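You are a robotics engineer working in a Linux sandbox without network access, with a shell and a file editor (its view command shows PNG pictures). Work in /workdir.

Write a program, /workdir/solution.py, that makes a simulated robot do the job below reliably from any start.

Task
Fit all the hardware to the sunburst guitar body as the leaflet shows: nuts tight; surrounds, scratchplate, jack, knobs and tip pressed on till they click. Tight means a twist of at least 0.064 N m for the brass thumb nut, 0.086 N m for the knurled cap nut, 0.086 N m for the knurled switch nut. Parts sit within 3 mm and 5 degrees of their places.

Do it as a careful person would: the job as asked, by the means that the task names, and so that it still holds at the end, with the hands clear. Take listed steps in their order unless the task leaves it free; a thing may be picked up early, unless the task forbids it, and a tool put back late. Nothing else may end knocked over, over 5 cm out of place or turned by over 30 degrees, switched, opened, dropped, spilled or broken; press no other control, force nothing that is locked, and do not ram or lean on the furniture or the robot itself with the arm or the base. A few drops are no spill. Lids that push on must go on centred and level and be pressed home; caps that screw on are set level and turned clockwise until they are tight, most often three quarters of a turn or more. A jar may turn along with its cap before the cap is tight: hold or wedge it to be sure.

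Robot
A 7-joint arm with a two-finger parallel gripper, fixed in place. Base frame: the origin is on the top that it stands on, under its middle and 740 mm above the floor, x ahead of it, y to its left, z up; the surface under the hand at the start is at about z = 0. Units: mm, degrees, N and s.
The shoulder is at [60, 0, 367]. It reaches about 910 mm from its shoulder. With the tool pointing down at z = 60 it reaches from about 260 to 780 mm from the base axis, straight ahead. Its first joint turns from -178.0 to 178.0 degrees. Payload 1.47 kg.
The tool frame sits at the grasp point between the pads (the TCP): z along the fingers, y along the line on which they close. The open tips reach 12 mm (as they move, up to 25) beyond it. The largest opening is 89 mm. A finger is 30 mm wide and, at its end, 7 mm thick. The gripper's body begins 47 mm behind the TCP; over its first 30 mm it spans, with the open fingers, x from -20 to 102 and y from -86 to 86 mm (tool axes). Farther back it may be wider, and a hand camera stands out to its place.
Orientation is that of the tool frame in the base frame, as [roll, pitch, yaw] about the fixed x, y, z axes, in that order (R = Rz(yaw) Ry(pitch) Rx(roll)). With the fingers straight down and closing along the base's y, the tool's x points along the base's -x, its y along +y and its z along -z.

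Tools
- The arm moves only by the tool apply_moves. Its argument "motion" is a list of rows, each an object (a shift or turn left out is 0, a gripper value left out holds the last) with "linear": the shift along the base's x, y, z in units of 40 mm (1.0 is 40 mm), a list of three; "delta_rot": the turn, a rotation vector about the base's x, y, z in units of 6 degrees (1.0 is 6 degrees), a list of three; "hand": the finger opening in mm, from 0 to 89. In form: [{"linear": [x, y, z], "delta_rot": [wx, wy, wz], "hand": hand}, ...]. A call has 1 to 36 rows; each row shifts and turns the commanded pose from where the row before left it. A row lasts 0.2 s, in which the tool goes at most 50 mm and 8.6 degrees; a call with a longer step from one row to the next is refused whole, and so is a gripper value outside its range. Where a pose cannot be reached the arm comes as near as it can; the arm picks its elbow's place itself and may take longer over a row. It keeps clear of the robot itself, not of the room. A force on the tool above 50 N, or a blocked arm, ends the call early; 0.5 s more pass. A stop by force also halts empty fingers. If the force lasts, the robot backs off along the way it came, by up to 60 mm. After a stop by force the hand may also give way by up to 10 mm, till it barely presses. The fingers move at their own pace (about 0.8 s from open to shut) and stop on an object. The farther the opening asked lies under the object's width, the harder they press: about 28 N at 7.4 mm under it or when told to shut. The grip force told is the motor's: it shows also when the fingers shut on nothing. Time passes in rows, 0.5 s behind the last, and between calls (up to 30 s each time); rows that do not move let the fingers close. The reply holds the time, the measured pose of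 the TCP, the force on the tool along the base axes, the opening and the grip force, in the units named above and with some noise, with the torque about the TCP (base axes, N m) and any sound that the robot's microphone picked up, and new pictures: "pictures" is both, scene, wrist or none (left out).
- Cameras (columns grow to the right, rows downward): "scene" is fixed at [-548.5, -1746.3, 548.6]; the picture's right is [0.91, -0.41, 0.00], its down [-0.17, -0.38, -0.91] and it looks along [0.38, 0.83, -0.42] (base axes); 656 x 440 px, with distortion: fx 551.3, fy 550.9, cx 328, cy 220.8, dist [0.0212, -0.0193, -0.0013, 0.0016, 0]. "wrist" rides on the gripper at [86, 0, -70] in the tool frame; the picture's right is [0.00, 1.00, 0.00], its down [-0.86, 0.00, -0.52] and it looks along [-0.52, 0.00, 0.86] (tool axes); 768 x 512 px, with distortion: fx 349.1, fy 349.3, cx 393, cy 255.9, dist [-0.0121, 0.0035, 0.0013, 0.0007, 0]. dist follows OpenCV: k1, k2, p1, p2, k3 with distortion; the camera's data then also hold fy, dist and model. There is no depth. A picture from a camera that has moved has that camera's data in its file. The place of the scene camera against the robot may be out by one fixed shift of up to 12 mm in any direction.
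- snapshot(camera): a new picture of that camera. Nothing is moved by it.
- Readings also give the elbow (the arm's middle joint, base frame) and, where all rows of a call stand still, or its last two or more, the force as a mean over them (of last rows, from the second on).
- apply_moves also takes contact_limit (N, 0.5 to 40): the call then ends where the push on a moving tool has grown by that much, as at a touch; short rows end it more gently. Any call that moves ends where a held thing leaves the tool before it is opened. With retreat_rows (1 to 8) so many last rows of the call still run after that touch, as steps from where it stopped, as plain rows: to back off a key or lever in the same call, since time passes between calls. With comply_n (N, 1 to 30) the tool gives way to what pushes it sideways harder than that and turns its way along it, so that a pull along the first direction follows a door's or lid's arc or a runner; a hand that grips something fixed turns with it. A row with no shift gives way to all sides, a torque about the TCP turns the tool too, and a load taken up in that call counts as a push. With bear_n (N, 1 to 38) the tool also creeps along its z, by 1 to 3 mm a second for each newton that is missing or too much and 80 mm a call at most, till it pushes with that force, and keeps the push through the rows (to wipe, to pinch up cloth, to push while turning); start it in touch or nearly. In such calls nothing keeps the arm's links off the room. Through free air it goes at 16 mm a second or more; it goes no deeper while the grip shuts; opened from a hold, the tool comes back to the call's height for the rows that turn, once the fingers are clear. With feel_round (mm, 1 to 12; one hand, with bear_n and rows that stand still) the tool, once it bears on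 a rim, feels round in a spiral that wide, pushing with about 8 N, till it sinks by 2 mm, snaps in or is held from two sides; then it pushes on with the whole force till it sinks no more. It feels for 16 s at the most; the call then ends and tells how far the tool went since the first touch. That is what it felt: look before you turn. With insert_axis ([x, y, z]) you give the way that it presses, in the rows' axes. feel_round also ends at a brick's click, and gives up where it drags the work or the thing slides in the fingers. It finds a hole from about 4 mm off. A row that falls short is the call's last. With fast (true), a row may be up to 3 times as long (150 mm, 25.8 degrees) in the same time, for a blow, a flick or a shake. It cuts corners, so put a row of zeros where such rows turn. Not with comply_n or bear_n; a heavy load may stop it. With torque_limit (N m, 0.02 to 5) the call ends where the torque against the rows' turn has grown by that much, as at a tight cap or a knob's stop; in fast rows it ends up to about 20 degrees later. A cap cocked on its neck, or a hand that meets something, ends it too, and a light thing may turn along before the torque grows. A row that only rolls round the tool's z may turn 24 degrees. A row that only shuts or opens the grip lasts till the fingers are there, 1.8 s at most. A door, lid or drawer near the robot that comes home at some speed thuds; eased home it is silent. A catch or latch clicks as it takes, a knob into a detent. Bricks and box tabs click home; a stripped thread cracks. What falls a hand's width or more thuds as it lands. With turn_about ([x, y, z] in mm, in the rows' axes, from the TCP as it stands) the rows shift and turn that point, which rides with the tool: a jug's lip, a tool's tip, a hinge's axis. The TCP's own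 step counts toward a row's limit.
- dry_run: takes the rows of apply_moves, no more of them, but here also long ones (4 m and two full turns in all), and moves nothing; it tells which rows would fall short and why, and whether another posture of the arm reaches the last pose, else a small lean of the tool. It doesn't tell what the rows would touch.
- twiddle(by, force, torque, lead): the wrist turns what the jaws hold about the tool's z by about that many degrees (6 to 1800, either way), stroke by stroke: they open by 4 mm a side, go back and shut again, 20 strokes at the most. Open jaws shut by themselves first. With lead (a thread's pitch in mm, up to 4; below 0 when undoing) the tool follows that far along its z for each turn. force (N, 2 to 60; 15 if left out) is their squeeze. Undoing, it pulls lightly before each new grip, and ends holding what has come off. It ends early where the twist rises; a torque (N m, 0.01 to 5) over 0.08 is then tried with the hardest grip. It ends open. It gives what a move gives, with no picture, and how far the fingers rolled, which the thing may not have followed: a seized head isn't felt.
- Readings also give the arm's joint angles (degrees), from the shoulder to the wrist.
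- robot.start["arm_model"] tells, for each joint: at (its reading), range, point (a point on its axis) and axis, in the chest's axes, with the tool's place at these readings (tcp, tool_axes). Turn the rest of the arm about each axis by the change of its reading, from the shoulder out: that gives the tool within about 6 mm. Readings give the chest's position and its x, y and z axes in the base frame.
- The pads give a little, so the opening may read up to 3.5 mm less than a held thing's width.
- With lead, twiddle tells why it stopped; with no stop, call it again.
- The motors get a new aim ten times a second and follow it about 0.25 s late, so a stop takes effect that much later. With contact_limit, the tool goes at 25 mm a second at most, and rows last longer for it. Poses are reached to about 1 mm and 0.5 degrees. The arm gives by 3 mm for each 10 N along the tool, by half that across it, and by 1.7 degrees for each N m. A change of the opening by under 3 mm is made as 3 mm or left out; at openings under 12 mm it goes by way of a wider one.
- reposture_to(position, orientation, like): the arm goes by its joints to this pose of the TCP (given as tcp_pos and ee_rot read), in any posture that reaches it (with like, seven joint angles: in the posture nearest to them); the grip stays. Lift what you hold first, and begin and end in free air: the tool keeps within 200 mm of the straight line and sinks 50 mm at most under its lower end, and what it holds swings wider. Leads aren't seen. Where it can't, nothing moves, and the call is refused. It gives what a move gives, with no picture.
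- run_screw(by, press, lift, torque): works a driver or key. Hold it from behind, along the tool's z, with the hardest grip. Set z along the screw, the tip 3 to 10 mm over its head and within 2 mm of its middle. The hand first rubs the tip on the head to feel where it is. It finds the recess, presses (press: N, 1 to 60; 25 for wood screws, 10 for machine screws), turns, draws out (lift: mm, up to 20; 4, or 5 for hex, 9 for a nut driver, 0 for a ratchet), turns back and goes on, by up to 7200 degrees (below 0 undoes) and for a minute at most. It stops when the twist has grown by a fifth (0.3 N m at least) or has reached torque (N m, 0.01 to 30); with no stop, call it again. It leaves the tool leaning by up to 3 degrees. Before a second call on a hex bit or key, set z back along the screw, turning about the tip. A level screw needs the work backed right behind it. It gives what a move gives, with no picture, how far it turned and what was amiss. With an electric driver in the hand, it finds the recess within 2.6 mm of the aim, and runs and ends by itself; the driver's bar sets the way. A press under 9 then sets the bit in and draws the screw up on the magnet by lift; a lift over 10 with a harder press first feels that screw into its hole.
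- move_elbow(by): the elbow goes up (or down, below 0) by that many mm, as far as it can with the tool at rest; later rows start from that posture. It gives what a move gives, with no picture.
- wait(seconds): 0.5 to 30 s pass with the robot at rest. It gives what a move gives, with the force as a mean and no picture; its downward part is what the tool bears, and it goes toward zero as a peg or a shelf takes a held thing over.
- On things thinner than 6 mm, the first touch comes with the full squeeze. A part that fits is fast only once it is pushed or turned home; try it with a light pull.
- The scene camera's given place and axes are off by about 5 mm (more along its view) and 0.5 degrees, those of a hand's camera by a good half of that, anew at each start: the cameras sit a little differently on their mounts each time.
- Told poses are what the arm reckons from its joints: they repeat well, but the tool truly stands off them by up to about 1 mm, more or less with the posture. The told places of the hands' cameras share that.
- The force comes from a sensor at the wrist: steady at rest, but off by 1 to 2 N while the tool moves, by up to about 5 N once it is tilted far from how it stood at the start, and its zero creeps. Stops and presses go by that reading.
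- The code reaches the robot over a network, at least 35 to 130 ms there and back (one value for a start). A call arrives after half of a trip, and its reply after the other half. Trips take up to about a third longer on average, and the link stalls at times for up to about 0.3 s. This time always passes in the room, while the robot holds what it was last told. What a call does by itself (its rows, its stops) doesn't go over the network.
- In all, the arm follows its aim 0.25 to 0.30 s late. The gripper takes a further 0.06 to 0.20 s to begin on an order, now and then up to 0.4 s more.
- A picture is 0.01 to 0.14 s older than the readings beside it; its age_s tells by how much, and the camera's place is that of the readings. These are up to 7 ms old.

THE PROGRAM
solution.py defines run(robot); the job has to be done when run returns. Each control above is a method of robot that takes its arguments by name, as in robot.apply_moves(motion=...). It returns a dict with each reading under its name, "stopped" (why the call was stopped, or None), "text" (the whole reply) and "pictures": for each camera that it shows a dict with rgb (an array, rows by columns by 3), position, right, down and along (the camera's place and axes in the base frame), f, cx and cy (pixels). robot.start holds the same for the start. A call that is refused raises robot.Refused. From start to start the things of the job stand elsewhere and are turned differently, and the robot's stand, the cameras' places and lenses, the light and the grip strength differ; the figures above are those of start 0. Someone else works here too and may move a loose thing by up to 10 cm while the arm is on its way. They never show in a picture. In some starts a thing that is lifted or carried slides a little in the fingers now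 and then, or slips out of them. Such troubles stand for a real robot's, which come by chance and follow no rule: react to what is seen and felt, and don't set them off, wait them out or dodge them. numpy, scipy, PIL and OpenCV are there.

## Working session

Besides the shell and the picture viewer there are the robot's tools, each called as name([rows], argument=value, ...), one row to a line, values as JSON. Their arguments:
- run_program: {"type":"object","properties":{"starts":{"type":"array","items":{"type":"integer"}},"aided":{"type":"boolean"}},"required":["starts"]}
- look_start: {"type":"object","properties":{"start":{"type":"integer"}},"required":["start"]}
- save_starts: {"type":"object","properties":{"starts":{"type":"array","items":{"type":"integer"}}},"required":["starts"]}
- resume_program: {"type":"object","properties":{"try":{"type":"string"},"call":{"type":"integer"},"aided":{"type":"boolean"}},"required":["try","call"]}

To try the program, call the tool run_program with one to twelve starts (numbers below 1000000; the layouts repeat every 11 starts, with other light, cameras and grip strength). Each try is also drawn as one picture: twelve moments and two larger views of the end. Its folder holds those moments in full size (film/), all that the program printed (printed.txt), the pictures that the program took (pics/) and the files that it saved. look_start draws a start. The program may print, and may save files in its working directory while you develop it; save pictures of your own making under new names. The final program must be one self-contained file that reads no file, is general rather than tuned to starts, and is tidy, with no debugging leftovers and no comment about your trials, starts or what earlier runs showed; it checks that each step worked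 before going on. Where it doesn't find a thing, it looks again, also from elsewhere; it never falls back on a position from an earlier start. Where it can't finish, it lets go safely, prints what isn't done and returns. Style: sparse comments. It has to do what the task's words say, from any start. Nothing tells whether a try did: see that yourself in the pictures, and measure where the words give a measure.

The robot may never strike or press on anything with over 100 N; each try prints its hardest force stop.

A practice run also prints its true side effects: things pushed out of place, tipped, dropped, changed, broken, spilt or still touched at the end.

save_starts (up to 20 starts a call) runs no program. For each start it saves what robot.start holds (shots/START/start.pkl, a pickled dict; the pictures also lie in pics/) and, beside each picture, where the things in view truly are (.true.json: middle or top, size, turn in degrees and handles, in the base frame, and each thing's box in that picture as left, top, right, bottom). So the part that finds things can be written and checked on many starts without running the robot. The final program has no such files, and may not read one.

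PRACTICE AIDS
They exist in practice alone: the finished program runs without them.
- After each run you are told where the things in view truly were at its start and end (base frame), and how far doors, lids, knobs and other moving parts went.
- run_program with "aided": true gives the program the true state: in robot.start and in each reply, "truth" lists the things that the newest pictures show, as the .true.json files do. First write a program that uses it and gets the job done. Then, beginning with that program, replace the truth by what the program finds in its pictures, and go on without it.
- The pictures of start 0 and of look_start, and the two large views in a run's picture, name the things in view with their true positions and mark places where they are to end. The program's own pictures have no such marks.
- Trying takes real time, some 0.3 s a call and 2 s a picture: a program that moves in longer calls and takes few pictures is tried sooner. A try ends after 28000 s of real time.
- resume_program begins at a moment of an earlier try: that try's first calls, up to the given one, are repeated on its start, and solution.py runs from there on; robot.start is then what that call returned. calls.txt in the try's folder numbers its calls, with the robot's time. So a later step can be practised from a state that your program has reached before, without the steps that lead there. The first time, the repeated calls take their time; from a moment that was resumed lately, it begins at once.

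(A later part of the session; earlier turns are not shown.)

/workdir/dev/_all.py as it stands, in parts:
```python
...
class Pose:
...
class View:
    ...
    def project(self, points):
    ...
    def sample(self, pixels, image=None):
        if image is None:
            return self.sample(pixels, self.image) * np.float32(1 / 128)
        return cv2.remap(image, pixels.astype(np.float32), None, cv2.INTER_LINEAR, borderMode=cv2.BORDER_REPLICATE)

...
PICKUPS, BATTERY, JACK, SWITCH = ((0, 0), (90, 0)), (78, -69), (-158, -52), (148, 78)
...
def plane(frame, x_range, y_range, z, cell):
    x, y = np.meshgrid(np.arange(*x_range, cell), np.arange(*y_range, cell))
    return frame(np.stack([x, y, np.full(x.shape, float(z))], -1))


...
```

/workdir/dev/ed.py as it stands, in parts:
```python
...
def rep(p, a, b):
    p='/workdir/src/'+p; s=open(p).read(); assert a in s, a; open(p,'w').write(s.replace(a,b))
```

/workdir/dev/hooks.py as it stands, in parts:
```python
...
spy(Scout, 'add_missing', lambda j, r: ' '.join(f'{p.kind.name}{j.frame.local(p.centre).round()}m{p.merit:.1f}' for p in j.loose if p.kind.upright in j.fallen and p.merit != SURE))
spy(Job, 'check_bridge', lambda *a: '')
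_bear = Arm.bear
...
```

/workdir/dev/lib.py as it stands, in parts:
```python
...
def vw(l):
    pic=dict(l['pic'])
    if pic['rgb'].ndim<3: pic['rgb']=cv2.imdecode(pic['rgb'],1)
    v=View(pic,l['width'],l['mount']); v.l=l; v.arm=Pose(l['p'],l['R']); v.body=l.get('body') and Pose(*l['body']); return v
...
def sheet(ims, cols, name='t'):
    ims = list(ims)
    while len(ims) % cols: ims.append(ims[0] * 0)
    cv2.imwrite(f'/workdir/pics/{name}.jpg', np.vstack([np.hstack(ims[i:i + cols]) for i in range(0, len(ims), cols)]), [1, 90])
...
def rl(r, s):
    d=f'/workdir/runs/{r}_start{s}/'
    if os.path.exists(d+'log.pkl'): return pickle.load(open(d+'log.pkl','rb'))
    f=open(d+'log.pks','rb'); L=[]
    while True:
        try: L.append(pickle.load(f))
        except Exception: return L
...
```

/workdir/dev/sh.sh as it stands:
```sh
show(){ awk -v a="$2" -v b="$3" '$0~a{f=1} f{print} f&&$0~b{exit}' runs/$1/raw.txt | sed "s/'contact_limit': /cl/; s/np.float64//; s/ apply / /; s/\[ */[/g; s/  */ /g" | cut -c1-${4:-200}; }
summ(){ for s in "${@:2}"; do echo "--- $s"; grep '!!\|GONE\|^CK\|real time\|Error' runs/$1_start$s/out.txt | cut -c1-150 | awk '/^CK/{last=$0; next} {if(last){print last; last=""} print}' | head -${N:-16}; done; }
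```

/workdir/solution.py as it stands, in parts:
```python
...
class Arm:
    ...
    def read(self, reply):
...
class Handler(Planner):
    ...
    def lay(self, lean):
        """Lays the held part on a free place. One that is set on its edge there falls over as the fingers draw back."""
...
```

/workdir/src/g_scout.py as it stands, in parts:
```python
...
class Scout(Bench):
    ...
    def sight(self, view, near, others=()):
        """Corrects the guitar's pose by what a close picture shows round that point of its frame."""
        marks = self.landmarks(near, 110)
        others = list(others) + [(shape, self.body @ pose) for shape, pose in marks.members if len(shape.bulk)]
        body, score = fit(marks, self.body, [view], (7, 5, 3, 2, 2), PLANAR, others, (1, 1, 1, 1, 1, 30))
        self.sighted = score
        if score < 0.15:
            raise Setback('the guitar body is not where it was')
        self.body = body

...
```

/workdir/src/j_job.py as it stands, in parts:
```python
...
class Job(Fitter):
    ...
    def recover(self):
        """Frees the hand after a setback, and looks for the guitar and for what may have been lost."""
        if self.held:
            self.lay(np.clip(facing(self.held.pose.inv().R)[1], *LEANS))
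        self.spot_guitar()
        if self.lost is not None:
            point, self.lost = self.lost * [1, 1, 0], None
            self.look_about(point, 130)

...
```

run_program(starts=[110,111,112,113,114,115,116,117,118,119,120], aided=false)

```text
start 110: the program ran to its end; ended at 3105 s after 1599 calls; force stops 0; side effects: none; picture: runs/043_start110/film.png
truly, at the start (base frame, mm): guitar bridge middle [36.0, -245.0, 7.0], turned 120.0 degrees; guitar tailpiece middle [370.0, -140.0, 7.0], turned -91.0 degrees; black humbucker middle [195.0, 378.0, 13.0], turned -79.0 degrees; blue block battery middle [528.0, -243.0, 9.0], turned 82.0 degrees; black switch washer middle [313.0, -304.0, 18.0], turned -90.0 degrees; brass thumb nut middle [283.0, -239.0, 13.0], turned -81.0 degrees; knurled cap nut middle [261.0, -200.0, 23.0], turned -90.0 degrees; brass thumb nut middle [210.0, -280.0, 13.0], turned -93.0 degrees; knurled cap nut middle [246.0, -272.0, 16.0], turned -85.0 degrees; cream pickup surround middle [205.0, 515.0, 4.0], turned 73.0 degrees; cream pickup surround middle [470.0, 500.0, 4.0], turned 28.0 degrees; cream scratchplate middle [451.0, -272.0, 7.0], turned 104.0 degrees; knurled switch nut middle [330.0, -198.0, 17.0], turned -86.0 degrees; amber switch tip middle [524.0, -305.0, 6.0], turned -138.0 degrees; gold volume knob middle [459.0, -293.0, 21.0], turned 173.0 degrees; gold volume knob middle [265.0, -151.0, 8.0], turned 129.0 degrees
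truly, at the end (base frame, mm): guitar bridge middle [334.0, 162.0, 61.0], turned -90.0 degrees; guitar tailpiece middle [334.0, 207.0, 55.0], turned -90.0 degrees; nickel humbucker middle [336.0, 28.0, 42.0], turned 91.0 degrees; black humbucker middle [336.0, 118.0, 42.0], turned -89.0 degrees; black switch washer middle [413.0, -31.0, 46.0], turned -46.0 degrees; brass thumb nut middle [371.0, 161.0, 51.0], turned -66.0 degrees; knurled cap nut middle [293.0, 207.0, 67.0], turned -2.0 degrees; brass thumb nut middle [298.0, 161.0, 51.0], turned 30.0 degrees; knurled cap nut middle [375.0, 208.0, 67.0], turned 81.0 degrees; cream pickup surround middle [336.0, 27.0, 49.0], turned -89.0 degrees; cream pickup surround middle [335.0, 117.0, 49.0], turned -89.0 degrees; cream scratchplate middle [262.0, 36.0, 45.0], turned -90.0 degrees; knurled switch nut middle [414.0, -30.0, 51.0], turned 42.0 degrees; amber switch tip middle [414.0, -30.0, 67.0], turned -89.0 degrees; gold volume knob middle [247.0, 154.0, 56.0], turned -40.0 degrees; gold volume knob middle [254.0, 205.0, 56.0], turned -155.0 degrees
All the hardware is fitted.

start 111: the program ran to its end; ended at 2831 s after 1432 calls; force stops 0; side effects: none; picture: runs/043_start111/film.png
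truly, at the start (base frame, mm): guitar bridge middle [205.0, -130.0, 7.0], turned -88.0 degrees; guitar tailpiece middle [360.0, -165.0, 7.0], turned 89.0 degrees; blue block battery middle [405.0, -396.0, 9.0], turned -112.0 degrees; black switch washer middle [286.0, -301.0, 15.0], turned -93.0 degrees; cream pickup surround middle [505.0, 427.0, 4.0], turned -58.0 degrees; cream scratchplate middle [518.0, -228.0, 7.0], turned 132.0 degrees; knurled switch nut middle [295.0, -229.0, 14.0], turned -79.0 degrees; amber switch tip middle [409.0, -116.0, 6.0], turned -67.0 degrees; gold volume knob middle [336.0, -387.0, 8.0], turned -106.0 degrees; gold volume knob middle [266.0, -178.0, 18.0], turned 87.0 degrees; black tone knob middle [368.0, -219.0, 8.0], turned -25.0 degrees; black tone knob middle [427.0, -328.0, 8.0], turned -58.0 degrees; round jack cup middle [396.0, -267.0, 11.0], turned -20.0 degrees; grey stock carton middle [545.0, -361.0, 17.0], turned -92.0 degrees; yellow stock carton middle [609.0, -361.0, 20.0], turned -87.0 degrees; red stock carton middle [545.0, -437.0, 15.0], turned -89.0 degrees
truly, at the end (base frame, mm): guitar bridge middle [288.0, 165.0, 61.0], turned 93.0 degrees; guitar tailpiece middle [286.0, 210.0, 55.0], turned 93.0 degrees; nickel humbucker middle [296.0, 31.0, 42.0], turned -87.0 degrees; black humbucker middle [292.0, 121.0, 42.0], turned 93.0 degrees; black switch washer middle [377.0, -23.0, 46.0], turned 18.0 degrees; brass thumb nut middle [252.0, 162.0, 51.0], turned 55.0 degrees; knurled cap nut middle [245.0, 208.0, 67.0], turned -30.0 degrees; brass thumb nut middle [326.0, 166.0, 51.0], turned -6.0 degrees; knurled cap nut middle [327.0, 213.0, 67.0], turned 36.0 degrees; cream pickup surround middle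 [296.0, 30.0, 49.0], turned -87.0 degrees; cream pickup surround middle [291.0, 120.0, 49.0], turned 93.0 degrees; cream scratchplate middle [222.0, 35.0, 45.0], turned -87.0 degrees; knurled switch nut middle [378.0, -23.0, 51.0], turned -1.0 degrees; amber switch tip middle [378.0, -23.0, 68.0], turned -69.0 degrees; gold volume knob middle [206.0, 204.0, 56.0], turned -40.0 degrees; gold volume knob middle [201.0, 153.0, 56.0], turned -118.0 degrees
All the hardware is fitted.

start 112: the program ran to its end; ended at 2707 s after 1399 calls; force stops 0; side effects: none; picture: runs/043_start112/film.png
truly, at the start (base frame, mm): guitar bridge middle [580.0, -50.0, 7.0], turned -49.0 degrees; guitar tailpiece middle [367.0, 14.0, 7.0], turned -90.0 degrees; nickel humbucker middle [183.0, 563.0, 13.0], turned -166.0 degrees; black humbucker middle [274.0, 681.0, 13.0], turned 120.0 degrees; blue block battery middle [496.0, 9.0, 9.0], turned 6.0 degrees; black switch washer middle [313.0, -154.0, 18.0], turned -90.0 degrees; knurled cap nut middle [253.0, -87.0, 16.0], turned -106.0 degrees; brass thumb nut middle [199.0, -135.0, 13.0], turned -87.0 degrees; knurled cap nut middle [257.0, -127.0, 16.0], turned -97.0 degrees; cream pickup surround middle [447.0, 671.0, 4.0], turned -11.0 degrees; cream pickup surround middle [404.0, 551.0, 4.0], turned -179.0 degrees; cream scratchplate middle [470.0, -168.0, 7.0], turned 138.0 degrees; knurled switch nut middle [300.0, -68.0, 14.0], turned -94.0 degrees; amber switch tip middle [144.0, -127.0, 6.0], turned -165.0 degrees; gold volume knob middle [528.0, -62.0, 8.0], turned 23.0 degrees; gold volume knob middle [369.0, -241.0, 8.0], turned 86.0 degrees
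truly, at the end (base frame, mm): guitar bridge middle [335.0, 311.0, 61.0], turned 90.0 degrees; guitar tailpiece middle [336.0, 357.0, 55.0], turned -90.0 degrees; nickel humbucker middle [335.0, 177.0, 42.0], turned 90.0 degrees; black humbucker middle [336.0, 268.0, 42.0], turned 90.0 degrees; black switch washer middle [413.0, 118.0, 46.0], turned -47.0 degrees; brass thumb nut middle [373.0, 311.0, 51.0], turned 105.0 degrees; knurled cap nut middle [377.0, 357.0, 67.0], turned 79.0 degrees; brass thumb nut middle [299.0, 311.0, 51.0], turned 112.0 degrees; knurled cap nut middle [295.0, 357.0, 67.0], turned 40.0 degrees; cream pickup surround middle [335.0, 267.0, 49.0], turned 91.0 degrees; cream pickup surround middle [335.0, 177.0, 49.0], turned 90.0 degrees; cream scratchplate middle [261.0, 187.0, 45.0], turned -90.0 degrees; knurled switch nut middle [413.0, 119.0, 51.0], turned -126.0 degrees; amber switch tip middle [413.0, 119.0, 68.0], turned 122.0 degrees; gold volume knob middle [256.0, 356.0, 56.0], turned 39.0 degrees; gold volume knob middle [248.0, 306.0, 56.0], turned -123.0 degrees
All the hardware is fitted.

start 113: the program ran to its end; ended at 3051 s after 1579 calls; force stops 1, the hardest at 50 N; side effects: none; picture: runs/043_start113/film.png
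truly, at the start (base frame, mm): guitar bridge middle [230.0, -130.0, 7.0], turned 68.0 degrees; guitar tailpiece middle [320.0, 128.0, 7.0], turned -45.0 degrees; nickel humbucker middle [-76.0, 447.0, 13.0], turned 19.0 degrees; blue block battery middle [484.0, 258.0, 9.0], turned 116.0 degrees; black switch washer middle [401.0, -29.0, 18.0], turned -45.0 degrees; brass thumb nut middle [304.0, -74.0, 13.0], turned -40.0 degrees; knurled cap nut middle [292.0, -13.0, 16.0], turned -52.0 degrees; brass thumb nut middle [340.0, -89.0, 13.0], turned -41.0 degrees; knurled cap nut middle [354.0, -42.0, 16.0], turned -62.0 degrees; cream pickup surround middle [-264.0, 354.0, 4.0], turned 80.0 degrees; cream pickup surround middle [-188.0, 525.0, 4.0], turned -16.0 degrees; cream scratchplate middle [527.0, 75.0, 7.0], turned 167.0 degrees; knurled switch nut middle [327.0, 65.0, 14.0], turned -45.0 degrees; amber switch tip middle [471.0, 196.0, 6.0], turned 65.0 degrees; gold volume knob middle [481.0, 143.0, 8.0], turned -28.0 degrees; gold volume knob middle [239.0, -38.0, 21.0], turned 45.0 degrees
truly, at the end (base frame, mm): guitar bridge middle [88.0, 319.0, 61.0], turned 140.0 degrees; guitar tailpiece middle [54.0, 349.0, 55.0], turned -41.0 degrees; nickel humbucker middle [190.0, 232.0, 42.0], turned 139.0 degrees; black humbucker middle [122.0, 291.0, 42.0], turned -40.0 degrees; black switch washer middle [286.0, 254.0, 46.0], turned 34.0 degrees; brass thumb nut middle [113.0, 347.0, 51.0], turned 73.0 degrees; knurled cap nut middle [80.0, 380.0, 67.0], turned 125.0 degrees; brass thumb nut middle [65.0, 291.0, 51.0], turned 11.0 degrees; knurled cap nut middle [27.0, 318.0, 67.0], turned 89.0 degrees; cream pickup surround middle [191.0, 232.0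, 49.0], turned -41.0 degrees; cream pickup surround middle [122.0, 290.0, 49.0], turned -40.0 degrees; cream scratchplate middle [136.0, 182.0, 45.0], turned -40.0 degrees; knurled switch nut middle [285.0, 254.0, 51.0], turned -65.0 degrees; amber switch tip middle [285.0, 254.0, 68.0], turned 155.0 degrees; gold volume knob middle [36.0, 248.0, 56.0], turned 67.0 degrees; gold volume knob middle [3.0, 287.0, 56.0], turned 155.0 degrees
All the hardware is fitted.

start 114: the program ran to its end; ended at 3653 s after 1854 calls; force stops 0; side effects: none; picture: runs/043_start114/film.png
truly, at the start (base frame, mm): guitar bridge middle [326.0, -164.0, 7.0], turned -136.0 degrees; guitar tailpiece middle [318.0, 125.0, 7.0], turned -42.0 degrees; nickel humbucker middle [36.0, 680.0, 13.0], turned -13.0 degrees; blue block battery middle [474.0, 257.0, 9.0], turned -136.0 degrees; black switch washer middle [413.0, -12.0, 15.0], turned -42.0 degrees; brass thumb nut middle [307.0, -60.0, 13.0], turned -22.0 degrees; knurled cap nut middle [378.0, 16.0, 16.0], turned -21.0 degrees; brass thumb nut middle [354.0, -82.0, 13.0], turned -53.0 degrees; knurled cap nut middle [339.0, -18.0, 16.0], turned -24.0 degrees; cream scratchplate middle [505.0, 156.0, 7.0], turned -155.0 degrees; knurled switch nut middle [366.0, 65.0, 14.0], turned -59.0 degrees; amber switch tip middle [498.0, 141.0, 19.0], turned 60.0 degrees; gold volume knob middle [512.0, 270.0, 8.0], turned -169.0 degrees; gold volume knob middle [450.0, -32.0, 8.0], turned -9.0 degrees; black tone knob middle [476.0, 116.0, 21.0], turned -101.0 degrees; black tone knob middle [257.0, 62.0, 8.0], turned 142.0 degrees
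truly, at the end (base frame, mm): guitar bridge middle [82.0, 312.0, 61.0], turned -45.0 degrees; guitar tailpiece middle [50.0, 344.0, 55.0], turned -45.0 degrees; nickel humbucker middle [177.0, 217.0, 42.0], turned -45.0 degrees; black humbucker middle [114.0, 282.0, 42.0], turned 135.0 degrees; black switch washer middle [274.0, 232.0, 46.0], turned 107.0 degrees; brass thumb nut middle [109.0, 338.0, 51.0], turned 39.0 degrees; knurled cap nut middle [21.0, 315.0, 67.0], turned 36.0 degrees; brass thumb nut middle [57.0, 285.0, 51.0], turned -16.0 degrees; knurled cap nut middle [79.0, 373.0, 67.0], turned 18.0 degrees; cream pickup surround middle [178.0, 217.0, 49.0], turned -45.0 degrees; cream pickup surround middle [114.0, 280.0, 49.0], turned 135.0 degrees; cream scratchplate middle [119.0, 171.0, 45.0], turned -45.0 degrees; knurled switch nut middle [274.0, 231.0, 51.0], turned 77.0 degrees; amber switch tip middle [274.0, 231.0, 68.0], turned -12.0 degrees; gold volume knob middle [-5.0, 286.0, 56.0], turned -105.0 degrees; gold volume knob middle [25.0, 245.0, 56.0], turned -114.0 degrees
All the hardware is fitted.

start 115: the program ran to its end; ended at 2891 s after 1423 calls; force stops 0; side effects: none; picture: runs/043_start115/film.png
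truly, at the start (base frame, mm): guitar bridge middle [269.0, 80.0, 7.0], turned 143.0 degrees; guitar tailpiece middle [550.0, 295.0, 7.0], turned 4.0 degrees; nickel humbucker middle [-58.0, 475.0, 13.0], turned 167.0 degrees; black humbucker middle [-275.0, 478.0, 13.0], turned 128.0 degrees; blue block battery middle [500.0, 242.0, 9.0], turned 133.0 degrees; black switch washer middle [458.0, 31.0, 15.0], turned -43.0 degrees; brass thumb nut middle [341.0, 52.0, 13.0], turned -46.0 degrees; cream pickup surround middle [-23.0, 673.0, 4.0], turned -161.0 degrees; cream scratchplate middle [539.0, 107.0, 7.0], turned -48.0 degrees; knurled switch nut middle [417.0, 72.0, 14.0], turned -40.0 degrees; amber switch tip middle [493.0, 200.0, 6.0], turned -72.0 degrees; gold volume knob middle [305.0, -78.0, 8.0], turned -18.0 degrees; gold volume knob middle [367.0, 104.0, 18.0], turned -63.0 degrees; black tone knob middle [461.0, 113.0, 12.0], turned 133.0 degrees; black tone knob middle [291.0, -132.0, 8.0], turned 29.0 degrees; round jack cup middle [566.0, 163.0, 11.0], turned 167.0 degrees
truly, at the end (base frame, mm): guitar bridge middle [118.0, 347.0, 61.0], turned 135.0 degrees; guitar tailpiece middle [87.0, 379.0, 55.0], turned 135.0 degrees; nickel humbucker middle [214.0, 253.0, 42.0], turned 135.0 degrees; black humbucker middle [150.0, 317.0, 42.0], turned 135.0 degrees; black switch washer middle [309.0, 266.0, 46.0], turned 28.0 degrees; brass thumb nut middle [145.0, 373.0, 51.0], turned 6.0 degrees; knurled cap nut middle [58.0, 350.0, 67.0], turned 91.0 degrees; brass thumb nut middle [93.0, 321.0, 51.0], turned 33.0 degrees; knurled cap nut middle [116.0, 408.0, 67.0], turned 33.0 degrees; cream pickup surround middle [214.0, 252.0, 49.0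], turned -44.0 degrees; cream pickup surround middle [150.0, 316.0, 49.0], turned 135.0 degrees; cream scratchplate middle [155.0, 206.0, 45.0], turned -45.0 degrees; knurled switch nut middle [310.0, 266.0, 51.0], turned 130.0 degrees; amber switch tip middle [310.0, 266.0, 68.0], turned -28.0 degrees; gold volume knob middle [61.0, 280.0, 56.0], turned 27.0 degrees; gold volume knob middle [31.0, 321.0, 56.0], turned -93.0 degrees
All the hardware is fitted.

start 116: the program ran to its end; ended at 2834 s after 1471 calls; force stops 0; side effects: none; picture: runs/043_start116/film.png
truly, at the start (base frame, mm): guitar bridge middle [241.0, 60.0, 7.0], turned -51.0 degrees; guitar tailpiece middle [441.0, 231.0, 7.0], turned 151.0 degrees; nickel humbucker middle [-56.0, 652.0, 13.0], turned -145.0 degrees; black humbucker middle [87.0, 680.0, 13.0], turned -90.0 degrees; blue block battery middle [498.0, 184.0, 9.0], turned -51.0 degrees; black switch washer middle [436.0, 6.0, 18.0], turned -45.0 degrees; brass thumb nut middle [300.0, -10.0, 13.0], turned -24.0 degrees; knurled cap nut middle [348.0, 1.0, 19.0], turned -61.0 degrees; brass thumb nut middle [402.0, 56.0, 17.0], turned -13.0 degrees; knurled cap nut middle [383.0, -15.0, 16.0], turned -43.0 degrees; cream pickup surround middle [-266.0, 507.0, 4.0], turned 99.0 degrees; cream scratchplate middle [607.0, 93.0, 7.0], turned 128.0 degrees; knurled switch nut middle [363.0, 80.0, 21.0], turned -45.0 degrees; amber switch tip middle [534.0, 161.0, 6.0], turned -38.0 degrees; gold volume knob middle [335.0, 115.0, 8.0], turned 147.0 degrees; gold volume knob middle [399.0, 117.0, 25.0], turned 40.0 degrees
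truly, at the end (base frame, mm): guitar bridge middle [123.0, 355.0, 61.0], turned 137.0 degrees; guitar tailpiece middle [90.0, 386.0, 55.0], turned -43.0 degrees; nickel humbucker middle [221.0, 264.0, 42.0], turned 138.0 degrees; black humbucker middle [156.0, 326.0, 42.0], turned 137.0 degrees; black switch washer middle [317.0, 282.0, 46.0], turned 19.0 degrees; brass thumb nut middle [148.0, 382.0, 51.0], turned 119.0 degrees; knurled cap nut middle [62.0, 356.0, 67.0], turned 93.0 degrees; brass thumb nut middle [98.0, 328.0, 51.0], turned 95.0 degrees; knurled cap nut middle [117.0, 416.0, 67.0], turned 65.0 degrees; cream pickup surround middle [156.0, 325.0, 49.0], turned 138.0 degrees; cream pickup surround middle [222.0, 264.0, 49.0], turned 138.0 degrees; cream scratchplate middle [165.0, 216.0, 45.0], turned -43.0 degrees; knurled switch nut middle [317.0, 282.0, 51.0], turned -8.0 degrees; amber switch tip middle [317.0, 282.0, 68.0], turned 84.0 degrees; gold volume knob middle [68.0, 286.0, 56.0], turned -115.0 degrees; gold volume knob middle [37.0, 326.0, 56.0], turned 75.0 degrees
All the hardware is fitted.

start 117: the program ran to its end; ended at 2882 s after 1469 calls; force stops 0; side effects: none; picture: runs/043_start117/film.png
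truly, at the start (base frame, mm): guitar bridge middle [205.0, -82.0, 7.0], turned -87.0 degrees; guitar tailpiece middle [618.0, -120.0, 7.0], turned 53.0 degrees; nickel humbucker middle [57.0, 321.0, 13.0], turned 118.0 degrees; black humbucker middle [107.0, 406.0, 13.0], turned 68.0 degrees; blue block battery middle [405.0, -93.0, 9.0], turned -104.0 degrees; knurled cap nut middle [352.0, -160.0, 16.0], turned -76.0 degrees; cream pickup surround middle [336.0, 457.0, 4.0], turned 25.0 degrees; cream scratchplate middle [462.0, -241.0, 7.0], turned -112.0 degrees; amber switch tip middle [482.0, -76.0, 6.0], turned 67.0 degrees; gold volume knob middle [354.0, -241.0, 21.0], turned 133.0 degrees; black tone knob middle [160.0, -230.0, 8.0], turned -156.0 degrees; black tone knob middle [311.0, -99.0, 8.0], turned 91.0 degrees; round jack cup middle [458.0, -259.0, 24.0], turned 54.0 degrees; guitar body leaflet middle [596.0, 160.0, 133.0], turned -90.0 degrees; sunburst guitar body middle [335.0, 159.0, 36.0], turned -90.0 degrees; grey stock carton middle [595.0, -311.0, 17.0], turned -92.0 degrees
truly, at the end (base frame, mm): guitar bridge middle [331.0, 213.0, 61.0], turned 89.0 degrees; guitar tailpiece middle [332.0, 258.0, 55.0], turned 90.0 degrees; nickel humbucker middle [331.0, 79.0, 42.0], turned 90.0 degrees; black humbucker middle [331.0, 169.0, 42.0], turned -91.0 degrees; black switch washer middle [408.0, 19.0, 46.0], turned 11.0 degrees; brass thumb nut middle [368.0, 212.0, 51.0], turned -43.0 degrees; knurled cap nut middle [290.0, 258.0, 67.0], turned -79.0 degrees; brass thumb nut middle [294.0, 212.0, 51.0], turned 66.0 degrees; knurled cap nut middle [372.0, 258.0, 67.0], turned -48.0 degrees; cream pickup surround middle [331.0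, 168.0, 49.0], turned -91.0 degrees; cream pickup surround middle [330.0, 78.0, 49.0], turned -90.0 degrees; cream scratchplate middle [256.0, 88.0, 45.0], turned -90.0 degrees; knurled switch nut middle [407.0, 19.0, 51.0], turned -102.0 degrees; amber switch tip middle [407.0, 19.0, 67.0], turned 88.0 degrees; gold volume knob middle [243.0, 207.0, 56.0], turned 42.0 degrees; gold volume knob middle [251.0, 257.0, 56.0], turned -81.0 degrees
All the hardware is fitted.

start 118: the program ran to its end; ended at 3035 s after 1562 calls; force stops 0; side effects: none; picture: runs/043_start118/film.png
truly, at the start (base frame, mm): guitar bridge middle [310.0, 128.0, 7.0], turned 142.0 degrees; guitar tailpiece middle [375.0, 141.0, 7.0], turned 137.0 degrees; nickel humbucker middle [-4.0, 565.0, 13.0], turned -69.0 degrees; black humbucker middle [-74.0, 633.0, 13.0], turned 114.0 degrees; blue block battery middle [578.0, 331.0, 9.0], turned -144.0 degrees; black switch washer middle [436.0, 6.0, 18.0], turned -45.0 degrees; brass thumb nut middle [337.0, -40.0, 16.0], turned -37.0 degrees; knurled cap nut middle [363.0, 28.0, 16.0], turned -39.0 degrees; brass thumb nut middle [316.0, 6.0, 13.0], turned -36.0 degrees; knurled cap nut middle [389.0, -20.0, 19.0], turned -50.0 degrees; cream scratchplate middle [559.0, 114.0, 7.0], turned 51.0 degrees; knurled switch nut middle [363.0, 80.0, 21.0], turned -45.0 degrees; amber switch tip middle [409.0, 83.0, 16.0], turned -65.0 degrees; gold volume knob middle [563.0, 181.0, 8.0], turned -73.0 degrees; gold volume knob middle [462.0, -20.0, 8.0], turned -156.0 degrees; black tone knob middle [556.0, 41.0, 8.0], turned 161.0 degrees
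truly, at the end (base frame, mm): guitar bridge middle [122.0, 353.0, 61.0], turned 136.0 degrees; guitar tailpiece middle [89.0, 385.0, 55.0], turned -44.0 degrees; nickel humbucker middle [218.0, 260.0, 42.0], turned -44.0 degrees; black humbucker middle [154.0, 323.0, 42.0], turned 135.0 degrees; black switch washer middle [314.0, 274.0, 46.0], turned 17.0 degrees; brass thumb nut middle [97.0, 327.0, 51.0], turned 180.0 degrees; knurled cap nut middle [118.0, 414.0, 67.0], turned -56.0 degrees; brass thumb nut middle [148.0, 379.0, 51.0], turned 40.0 degrees; knurled cap nut middle [61.0, 356.0, 67.0], turned 169.0 degrees; cream pickup surround middle [154.0, 322.0, 49.0], turned 135.0 degrees; cream pickup surround middle [218.0, 259.0, 49.0], turned -44.0 degrees; cream scratchplate middle [160.0, 213.0, 45.0], turned -44.0 degrees; knurled switch nut middle [314.0, 275.0, 51.0], turned -18.0 degrees; amber switch tip middle [314.0, 275.0, 68.0], turned -25.0 degrees; gold volume knob middle [35.0, 327.0, 56.0], turned -42.0 degrees; gold volume knob middle [65.0, 286.0, 56.0], turned 71.0 degrees
All the hardware is fitted.

start 119: the program ran to its end; ended at 1723 s after 822 calls; force stops 0; side effects: none; picture: runs/043_start119/film.png
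truly, at the start (base frame, mm): guitar bridge middle [543.0, 265.0, 7.0], turned 151.0 degrees; guitar tailpiece middle [290.0, 110.0, 7.0], turned -45.0 degrees; nickel humbucker middle [1.0, 538.0, 13.0], turned -72.0 degrees; black humbucker middle [-208.0, 345.0, 13.0], turned 74.0 degrees; blue block battery middle [406.0, 196.0, 9.0], turned 64.0 degrees; black switch washer middle [401.0, -29.0, 18.0], turned -45.0 degrees; brass thumb nut middle [333.0, -54.0, 13.0], turned -33.0 degrees; knurled cap nut middle [306.0, 15.0, 16.0], turned -35.0 degrees; cream scratchplate middle [484.0, 107.0, 7.0], turned -60.0 degrees; knurled switch nut middle [382.0, 35.0, 14.0], turned -32.0 degrees; amber switch tip middle [520.0, 80.0, 19.0], turned 90.0 degrees; gold volume knob middle [446.0, 128.0, 12.0], turned -92.0 degrees; gold volume knob middle [289.0, 66.0, 8.0], turned -159.0 degrees; black tone knob middle [351.0, -2.0, 21.0], turned -154.0 degrees; black tone knob middle [592.0, 247.0, 8.0], turned -98.0 degrees; purple lead middle [422.0, -129.0, 6.0]
truly, at the end (base frame, mm): guitar bridge middle [86.0, 316.0, 61.0], turned -45.0 degrees; guitar tailpiece middle [54.0, 348.0, 55.0], turned -45.0 degrees; nickel humbucker middle [33.0, 604.0, 13.0], turned -76.0 degrees; black humbucker middle [118.0, 285.0, 42.0], turned -45.0 degrees; blue block battery middle [406.0, 196.0, 9.0], turned 64.0 degrees; black switch washer middle [401.0, -29.0, 18.0], turned -45.0 degrees; brass thumb nut middle [112.0, 342.0, 51.0], turned 112.0 degrees; knurled cap nut middle [24.0, 319.0, 67.0], turned 21.0 degrees; brass thumb nut middle [60.0, 289.0, 51.0], turned -154.0 degrees; knurled cap nut middle [82.0, 377.0, 67.0], turned 129.0 degrees; cream pickup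 surround middle [220.0, -222.0, 4.0], turned -54.0 degrees; cream pickup surround middle [-117.0, 585.0, 4.0], turned -170.0 degrees; cream scratchplate middle [484.0, 107.0, 7.0], turned -60.0 degrees; knurled switch nut middle [382.0, 35.0, 14.0], turned -32.0 degrees; amber switch tip middle [520.0, 80.0, 19.0], turned 90.0 degrees; gold volume knob middle [446.0, 128.0, 12.0], turned -92.0 degrees
Stopped: the fingers missed the nickel pickup.
Not fitted: nickel pickup, surround, surround, jack, battery, scratchplate, washer, switch nut, gold knob, gold knob, black knob, black knob, tip.

start 120: the program ran to its end; ended at 2925 s after 1538 calls; force stops 0; side effects: none; picture: runs/043_start120/film.png
truly, at the start (base frame, mm): guitar bridge middle [521.0, 278.0, 7.0], turned 3.0 degrees; guitar tailpiece middle [258.0, 133.0, 7.0], turned -39.0 degrees; blue block battery middle [342.0, 198.0, 9.0], turned 46.0 degrees; black switch washer middle [366.0, 6.0, 18.0], turned -45.0 degrees; knurled cap nut middle [286.0, 38.0, 16.0], turned -44.0 degrees; cream pickup surround middle [6.0, 678.0, 4.0], turned -40.0 degrees; cream scratchplate middle [429.0, 158.0, 7.0], turned -48.0 degrees; knurled switch nut middle [334.0, 97.0, 14.0], turned -75.0 degrees; amber switch tip middle [394.0, 5.0, 19.0], turned 2.0 degrees; gold volume knob middle [230.0, 143.0, 12.0], turned 52.0 degrees; gold volume knob middle [486.0, 7.0, 8.0], turned -135.0 degrees; black tone knob middle [472.0, 72.0, 8.0], turned -90.0 degrees; black tone knob middle [439.0, 238.0, 8.0], turned -1.0 degrees; round jack cup middle [508.0, 103.0, 11.0], turned -119.0 degrees; purple plug middle [469.0, -63.0, 10.0], turned 162.0 degrees; black plug middle [502.0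, -95.0, 10.0], turned 168.0 degrees
truly, at the end (base frame, mm): guitar bridge middle [51.0, 350.0, 61.0], turned 135.0 degrees; guitar tailpiece middle [20.0, 383.0, 55.0], turned -45.0 degrees; nickel humbucker middle [146.0, 256.0, 42.0], turned -45.0 degrees; black humbucker middle [83.0, 320.0, 42.0], turned -45.0 degrees; black switch washer middle [243.0, 270.0, 46.0], turned 7.0 degrees; brass thumb nut middle [78.0, 376.0, 51.0], turned -159.0 degrees; knurled cap nut middle [48.0, 412.0, 67.0], turned 26.0 degrees; brass thumb nut middle [26.0, 324.0, 51.0], turned -174.0 degrees; knurled cap nut middle [-10.0, 354.0, 67.0], turned 122.0 degrees; cream pickup surround middle [147.0, 256.0, 49.0], turned 135.0 degrees; cream pickup surround middle [83.0, 319.0, 49.0], turned -45.0 degrees; cream scratchplate middle [88.0, 210.0, 45.0], turned -45.0 degrees; knurled switch nut middle [243.0, 270.0, 51.0], turned 60.0 degrees; amber switch tip middle [243.0, 270.0, 68.0], turned 62.0 degrees; gold volume knob middle [-6.0, 284.0, 56.0], turned -63.0 degrees; gold volume knob middle [-36.0, 325.0, 56.0], turned -90.0 degrees
All the hardware is fitted.
```

```bash
cd /workdir; . dev/sh.sh; N=14 summ 043 110 111 112 113 114 115 116 117 118 120; ls runs/043_start110 runs/043_start110/film
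```

```text
--- 110
CK n=8 t=1335.8 call=664 real=2300 cpu=73
  inspect v97 surround GONE
  !! insert t1397 v105: the part has left the fingers
CK n=14 t=2004.1 call=1019 real=3294 cpu=134
  !! lay t2036 v176: the part has left the fingers
CK n=15 t=2326.3 call=1188 real=3925 cpu=155
  !! insert t2394 v196: the part has left the fingers
CK n=20 t=3098.7 call=1597 real=4969 cpu=242
real time 4973
--- 111
CK n=13 t=1916.6 call=965 real=3061 cpu=138
  !! insert t2007 v164: the part has left the fingers
CK n=20 t=2793.7 call=1414 real=4529 cpu=214
real time 4603
--- 112
CK n=11 t=1748.0 call=874 real=2703 cpu=185
  !! insert t1792 v140: the part has left the fingers
CK n=20 t=2701.1 call=1397 real=4249 cpu=233
real time 4252
--- 113
CK n=7 t=1265.0 call=633 real=1964 cpu=68
  !! leave t1308 v88: the part has left the fingers
CK n=19 t=2740.6 call=1422 real=4298 cpu=188
  !! lay t2806 v217: the part has left the fingers
CK n=20 t=3014.1 call=1561 real=4677 cpu=233
real time 4746
--- 114
CK n=2 t=598.6 call=270 real=952 cpu=50
  !! leave t625 v49: the part has left the fingers
CK n=7 t=1284.8 call=616 real=1928 cpu=76
  !! lay t1317 v98: the part has left the fingers
CK n=9 t=1599.1 call=786 real=2318 cpu=116
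  !! insert t1657 v136: the part has left the fingers
  !! lay t1766 v149: the part has left the fingers
CK n=11 t=2135.4 call=1063 real=2980 cpu=185
  !! insert t2288 v194: the part has left the fingers
CK n=13 t=2636.6 call=1321 real=3576 cpu=230
  !! take t2709 v241: the fingers missed the washer
CK n=20 t=3615.5 call=1836 real=4998 cpu=291
real time 5063
--- 115
CK n=20 t=2885.3 call=1421 real=4553 cpu=175
real time 4557
--- 116
CK n=11 t=1765.0 call=912 real=2607 cpu=108
  inspect v144 battery GONE
CK n=16 t=2364.6 call=1223 real=3622 cpu=142
  !! insert t2400 v193: the part has left the fingers
CK n=20 t=2828.7 call=1469 real=4233 cpu=196
real time 4236
--- 117
CK n=0 t=128.0 call=78 real=359 cpu=53
  inspect v37 thumb nut GONE
CK n=6 t=1376.9 call=658 real=2225 cpu=85
  !! leave t1401 v99: the part has left the fingers
CK n=20 t=2844.1 call=1451 real=4449 cpu=174
real time 4523
--- 118
CK n=9 t=1521.9 call=785 real=2519 cpu=88
  !! take t1553 v117: the fingers missed the surround
  inspect v123 surround GONE
CK n=20 t=3029.0 call=1560 real=4788 cpu=209
real time 4792
--- 120
CK n=20 t=2918.9 call=1536 real=4360 cpu=178
real time 4363
runs/043_start110:
calls.txt
ck.pkl
film
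film.png
log.pks
out.txt
pics
printed.txt
raw.txt
solution.py

runs/043_start110/film:
00_0s.png
01_70s.png
02_123s.png
03_296s.png
04_570s.png
05_781s.png
06_1071s.png
07_1320s.png
08_1804s.png
09_2456s.png
10_2740s.png
11_3105s.png
```

```bash
cd /workdir; awk '/^== nickel/{f=1} f' runs/043_start119/out.txt | cut -c1-150 | head -60
```

```text
== nickel pickup
  inspect v95 surround  [-284.8 -106.8    4. ] t0 s0.65 
  take surround lean 0>0 roll 25 bite 5.8 w46.0 miss [0.3 0.  0.4]
  lay [ 429.8 -289.6    3.9] t0
  inspect v99 nickel pickup  [-261.6   97.3   12.7] t0 s0.51 
  !! take t1502 v100: the fingers missed the nickel pickup
  spot_guitar [-0.4 -0.6 45. ] 0.3
== nickel pickup
  !! take t1521 v103: the nickel pickup is no longer there
  spot_guitar [-0.5 -0.8 45. ] 0.3
== nickel pickup
  !! take t1542 v106: the nickel pickup is no longer there
  spot_guitar [-0.4 -0.8 45. ] 0.3
== nickel pickup
  !! take t1572 v109: the fingers missed the nickel pickup
  spot_guitar [-0.4 -0.8 45. ] 0.3
== nickel pickup
  !! take t1595 v112: the nickel pickup is no longer there
  spot_guitar [-0.5 -0.6 45. ] 0.3
== nickel pickup
  !! take t1616 v115: the nickel pickup is no longer there
  spot_guitar [-0.5 -0.8 45. ] 0.3
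== nickel pickup
  !! take t1645 v118: the fingers missed the nickel pickup
  spot_guitar [-0.5 -0.7 45. ] 0.3
== nickel pickup
  !! take t1665 v121: the nickel pickup is no longer there
  spot_guitar [-0.6 -0.7 45. ] 0.3
== nickel pickup
  !! take t1685 v124: the nickel pickup is no longer there
  spot_guitar [-0.5 -0.8 45. ] 0.3
== nickel pickup
  !! take t1715 v127: the fingers missed the nickel pickup
real time 2644
```

```bash
cd /workdir; cat > /tmp/e43.py <<'E'
exec(open('/workdir/dev/ed.py').read())
rep('j_job.py', """        if self.held:
            self.lay(np.clip(facing""", """        self.seen = None
        if self.held:
            self.lay(np.clip(facing""")
rep('g_scout.py', "        self.sighted = score\n", "")
E
python3 /tmp/e43.py; python3 dev/build.py; head -24 solution.py; wc -l solution.py; grep -n "#" solution.py | grep -v "# -----" | cut -c1-150; grep -n "open(\|truth\|pickle\|print(" solution.py | cut -c1-150
OMP_NUM_THREADS=1 python3 - <<'E'
import ast, builtins, re, symtable, importlib.util
src=open('/workdir/solution.py').read()
spec=importlib.util.spec_from_file_location('s','/workdir/solution.py'); m=importlib.util.module_from_spec(spec); spec.loader.exec_module(m)
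def walk(t):
    for s in t.get_symbols():
        if s.is_global() and s.is_referenced() and not hasattr(m,s.get_name()) and not hasattr(builtins,s.get_name()): print('UNDEFINED',t.get_name(),s.get_name())
    for c in t.get_children(): walk(c)
walk(symtable.symtable(src,'s','exec'))
T=ast.parse(src)
names={n.name for n in ast.walk(T) if isinstance(n,(ast.FunctionDef,ast.ClassDef))}|{n.id for n in ast.walk(T) if isinstance(n,ast.Name)}|{n.attr for n in ast.walk(T) if isinstance(n,ast.Attribute) and isinstance(n.ctx,ast.Store)}|{a.asname or a.name for n in ast.walk(T) if isinstance(n,(ast.Import,ast.ImportFrom)) for a in n.names}
print('used once:',[n for n in names if not n.startswith('__') and len(re.findall(r'\b'+n+r'\b',src))<2])
exec(open('/workdir/dev/lib.py').read())
ims=[]
for s in (110,111,112,113,114,115,116,117,118,120):
    im=cv2.imread(f'/workdir/runs/043_start{s}/film.png'); 
    if s==110: print(im.shape, cv2.imread(sorted(glob.glob(f'/workdir/runs/043_start{s}/film/*'))[-1]).shape)
E
```

```text
"""Fits the hardware to the sunburst guitar body, in the leaflet's order."""
import contextlib
import copy
import functools
import heapq
import itertools
import math
import re

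import cv2
import numpy as np
from scipy import ndimage
from scipy.optimize import least_squares
from scipy.spatial import cKDTree
from scipy.spatial.transform import Rotation

X, Y, Z = np.eye(3)


class GiveUp(Exception):
    """The job can't be finished."""


class Setback(Exception):
2433 solution.py
421:# Its frame: the origin lies on the top face amid the bridge pickup's cavity, x points to the neck.
446:# Each part's frame has its origin amid the underside and z up, as the part sits on the guitar.
663:SURE = 9.  # the merit of a part that was seen from close by or laid down
1146:# Its frame is that of the guitar as first found, lowered to the bench top.
2256:                print(f'The {seat.kind.name} is seen to be home, but no click was heard.')
2431:            print(f'Stopped: {reason}.')
2433:    print('Not fitted: ' + ', '.join(undone) + '.' if undone else 'All the hardware is fitted.')
UNDEFINED top xy
UNDEFINED top outline
UNDEFINED top shape
UNDEFINED top places
UNDEFINED top y
UNDEFINED top x
UNDEFINED top collar
UNDEFINED top pin
UNDEFINED top solid
UNDEFINED top kind
UNDEFINED top v
UNDEFINED top n
UNDEFINED top bulge
used once: ['staticmethod', 'isinstance']
(1000, 1280, 3) (400, 640, 3)
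```

View /workdir/runs/043_start114/film.png

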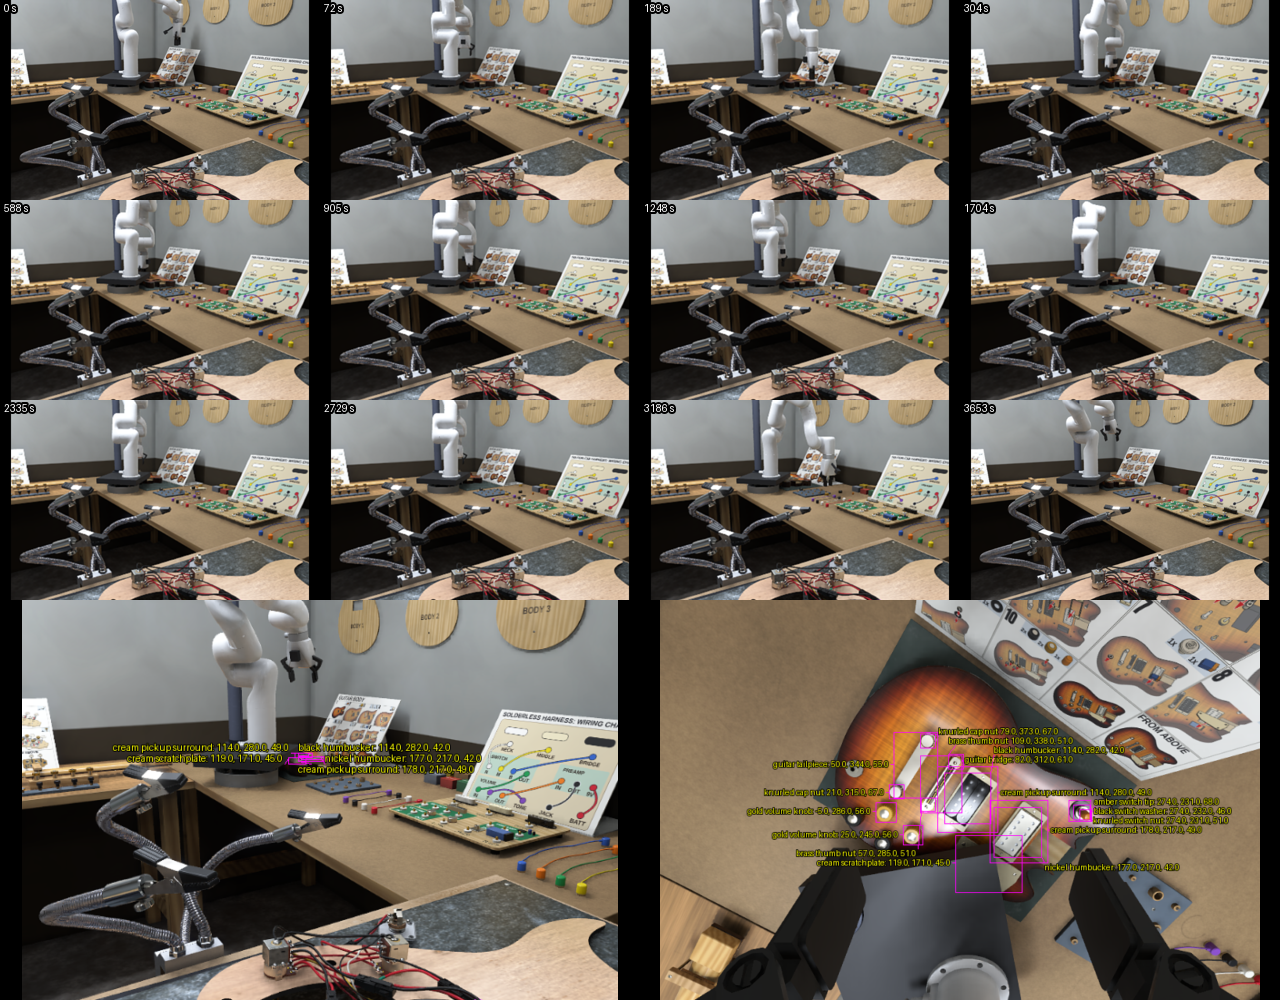

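```bash
cd /workdir; cat > /tmp/v43.py <<'E'
exec(open('/workdir/dev/lib.py').read())
rows=[[],[],[]]
def top(l,x,y,z,hx,hy,cell,label):
    v=vw(l); G=Pose(*l['body']); P=plane(G,(x-hx,x+hx),(y-hy,y+hy),z,cell)
    im=cv2.resize(v.sample(v.project(P),v.rgb)[::-1,:,::-1].astype('u1').copy(),(250,150)); cv2.putText(im,label,(3,14),0,.5,(0,255,255),1); return im
for s in (110,111,112,113,114,115,116,117,118,120):
    L=rl('043',s)
    b=[l for l in L if l['n']==11 and l['tag'] in('mount','gap')][-1]; c=[l for l in L if l['tag']=='check_bridge'][-1]
    rows[0].append(top(b,*BATTERY,0,40,24,.3,f'{s} neck>')); rows[1].append(top(c,-80,-10,15,120,72,.8,str(s)))
    t=open(f'/workdir/runs/043_start{s}/out.txt',errors='ignore').read()
    print(s,'clicks',re.findall(r'clicks (\d+)',t)[-1],'screw',re.findall(r'screw (\w)',t),'gaps',[g for g in re.findall(r'gap v\d+ (\S+)',t) if g=='None' or abs(float(g))>2.4])
sheet(rows[0]+rows[1],5)
E
OMP_NUM_THREADS=1 python3 /tmp/v43.py
```

```text
110 clicks 9 screw ['T', 'T', 'T', 'T', 'T'] gaps []
111 clicks 8 screw ['T', 'T', 'T', 'T', 'T'] gaps []
112 clicks 8 screw ['T', 'T', 'T', 'T', 'T'] gaps []
113 clicks 9 screw ['T', 'T', 'T', 'T', 'T'] gaps []
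114 clicks 8 screw ['T', 'T', 'T', 'T', 'T'] gaps []
115 clicks 8 screw ['T', 'T', 'T', 'T', 'T'] gaps []
116 clicks 9 screw ['T', 'T', 'T', 'T', 'T'] gaps []
117 clicks 9 screw ['T', 'T', 'T', 'T', 'T'] gaps []
118 clicks 8 screw ['T', 'T', 'T', 'T', 'T'] gaps []
120 clicks 8 screw ['T', 'T', 'T', 'T', 'T'] gaps []
```

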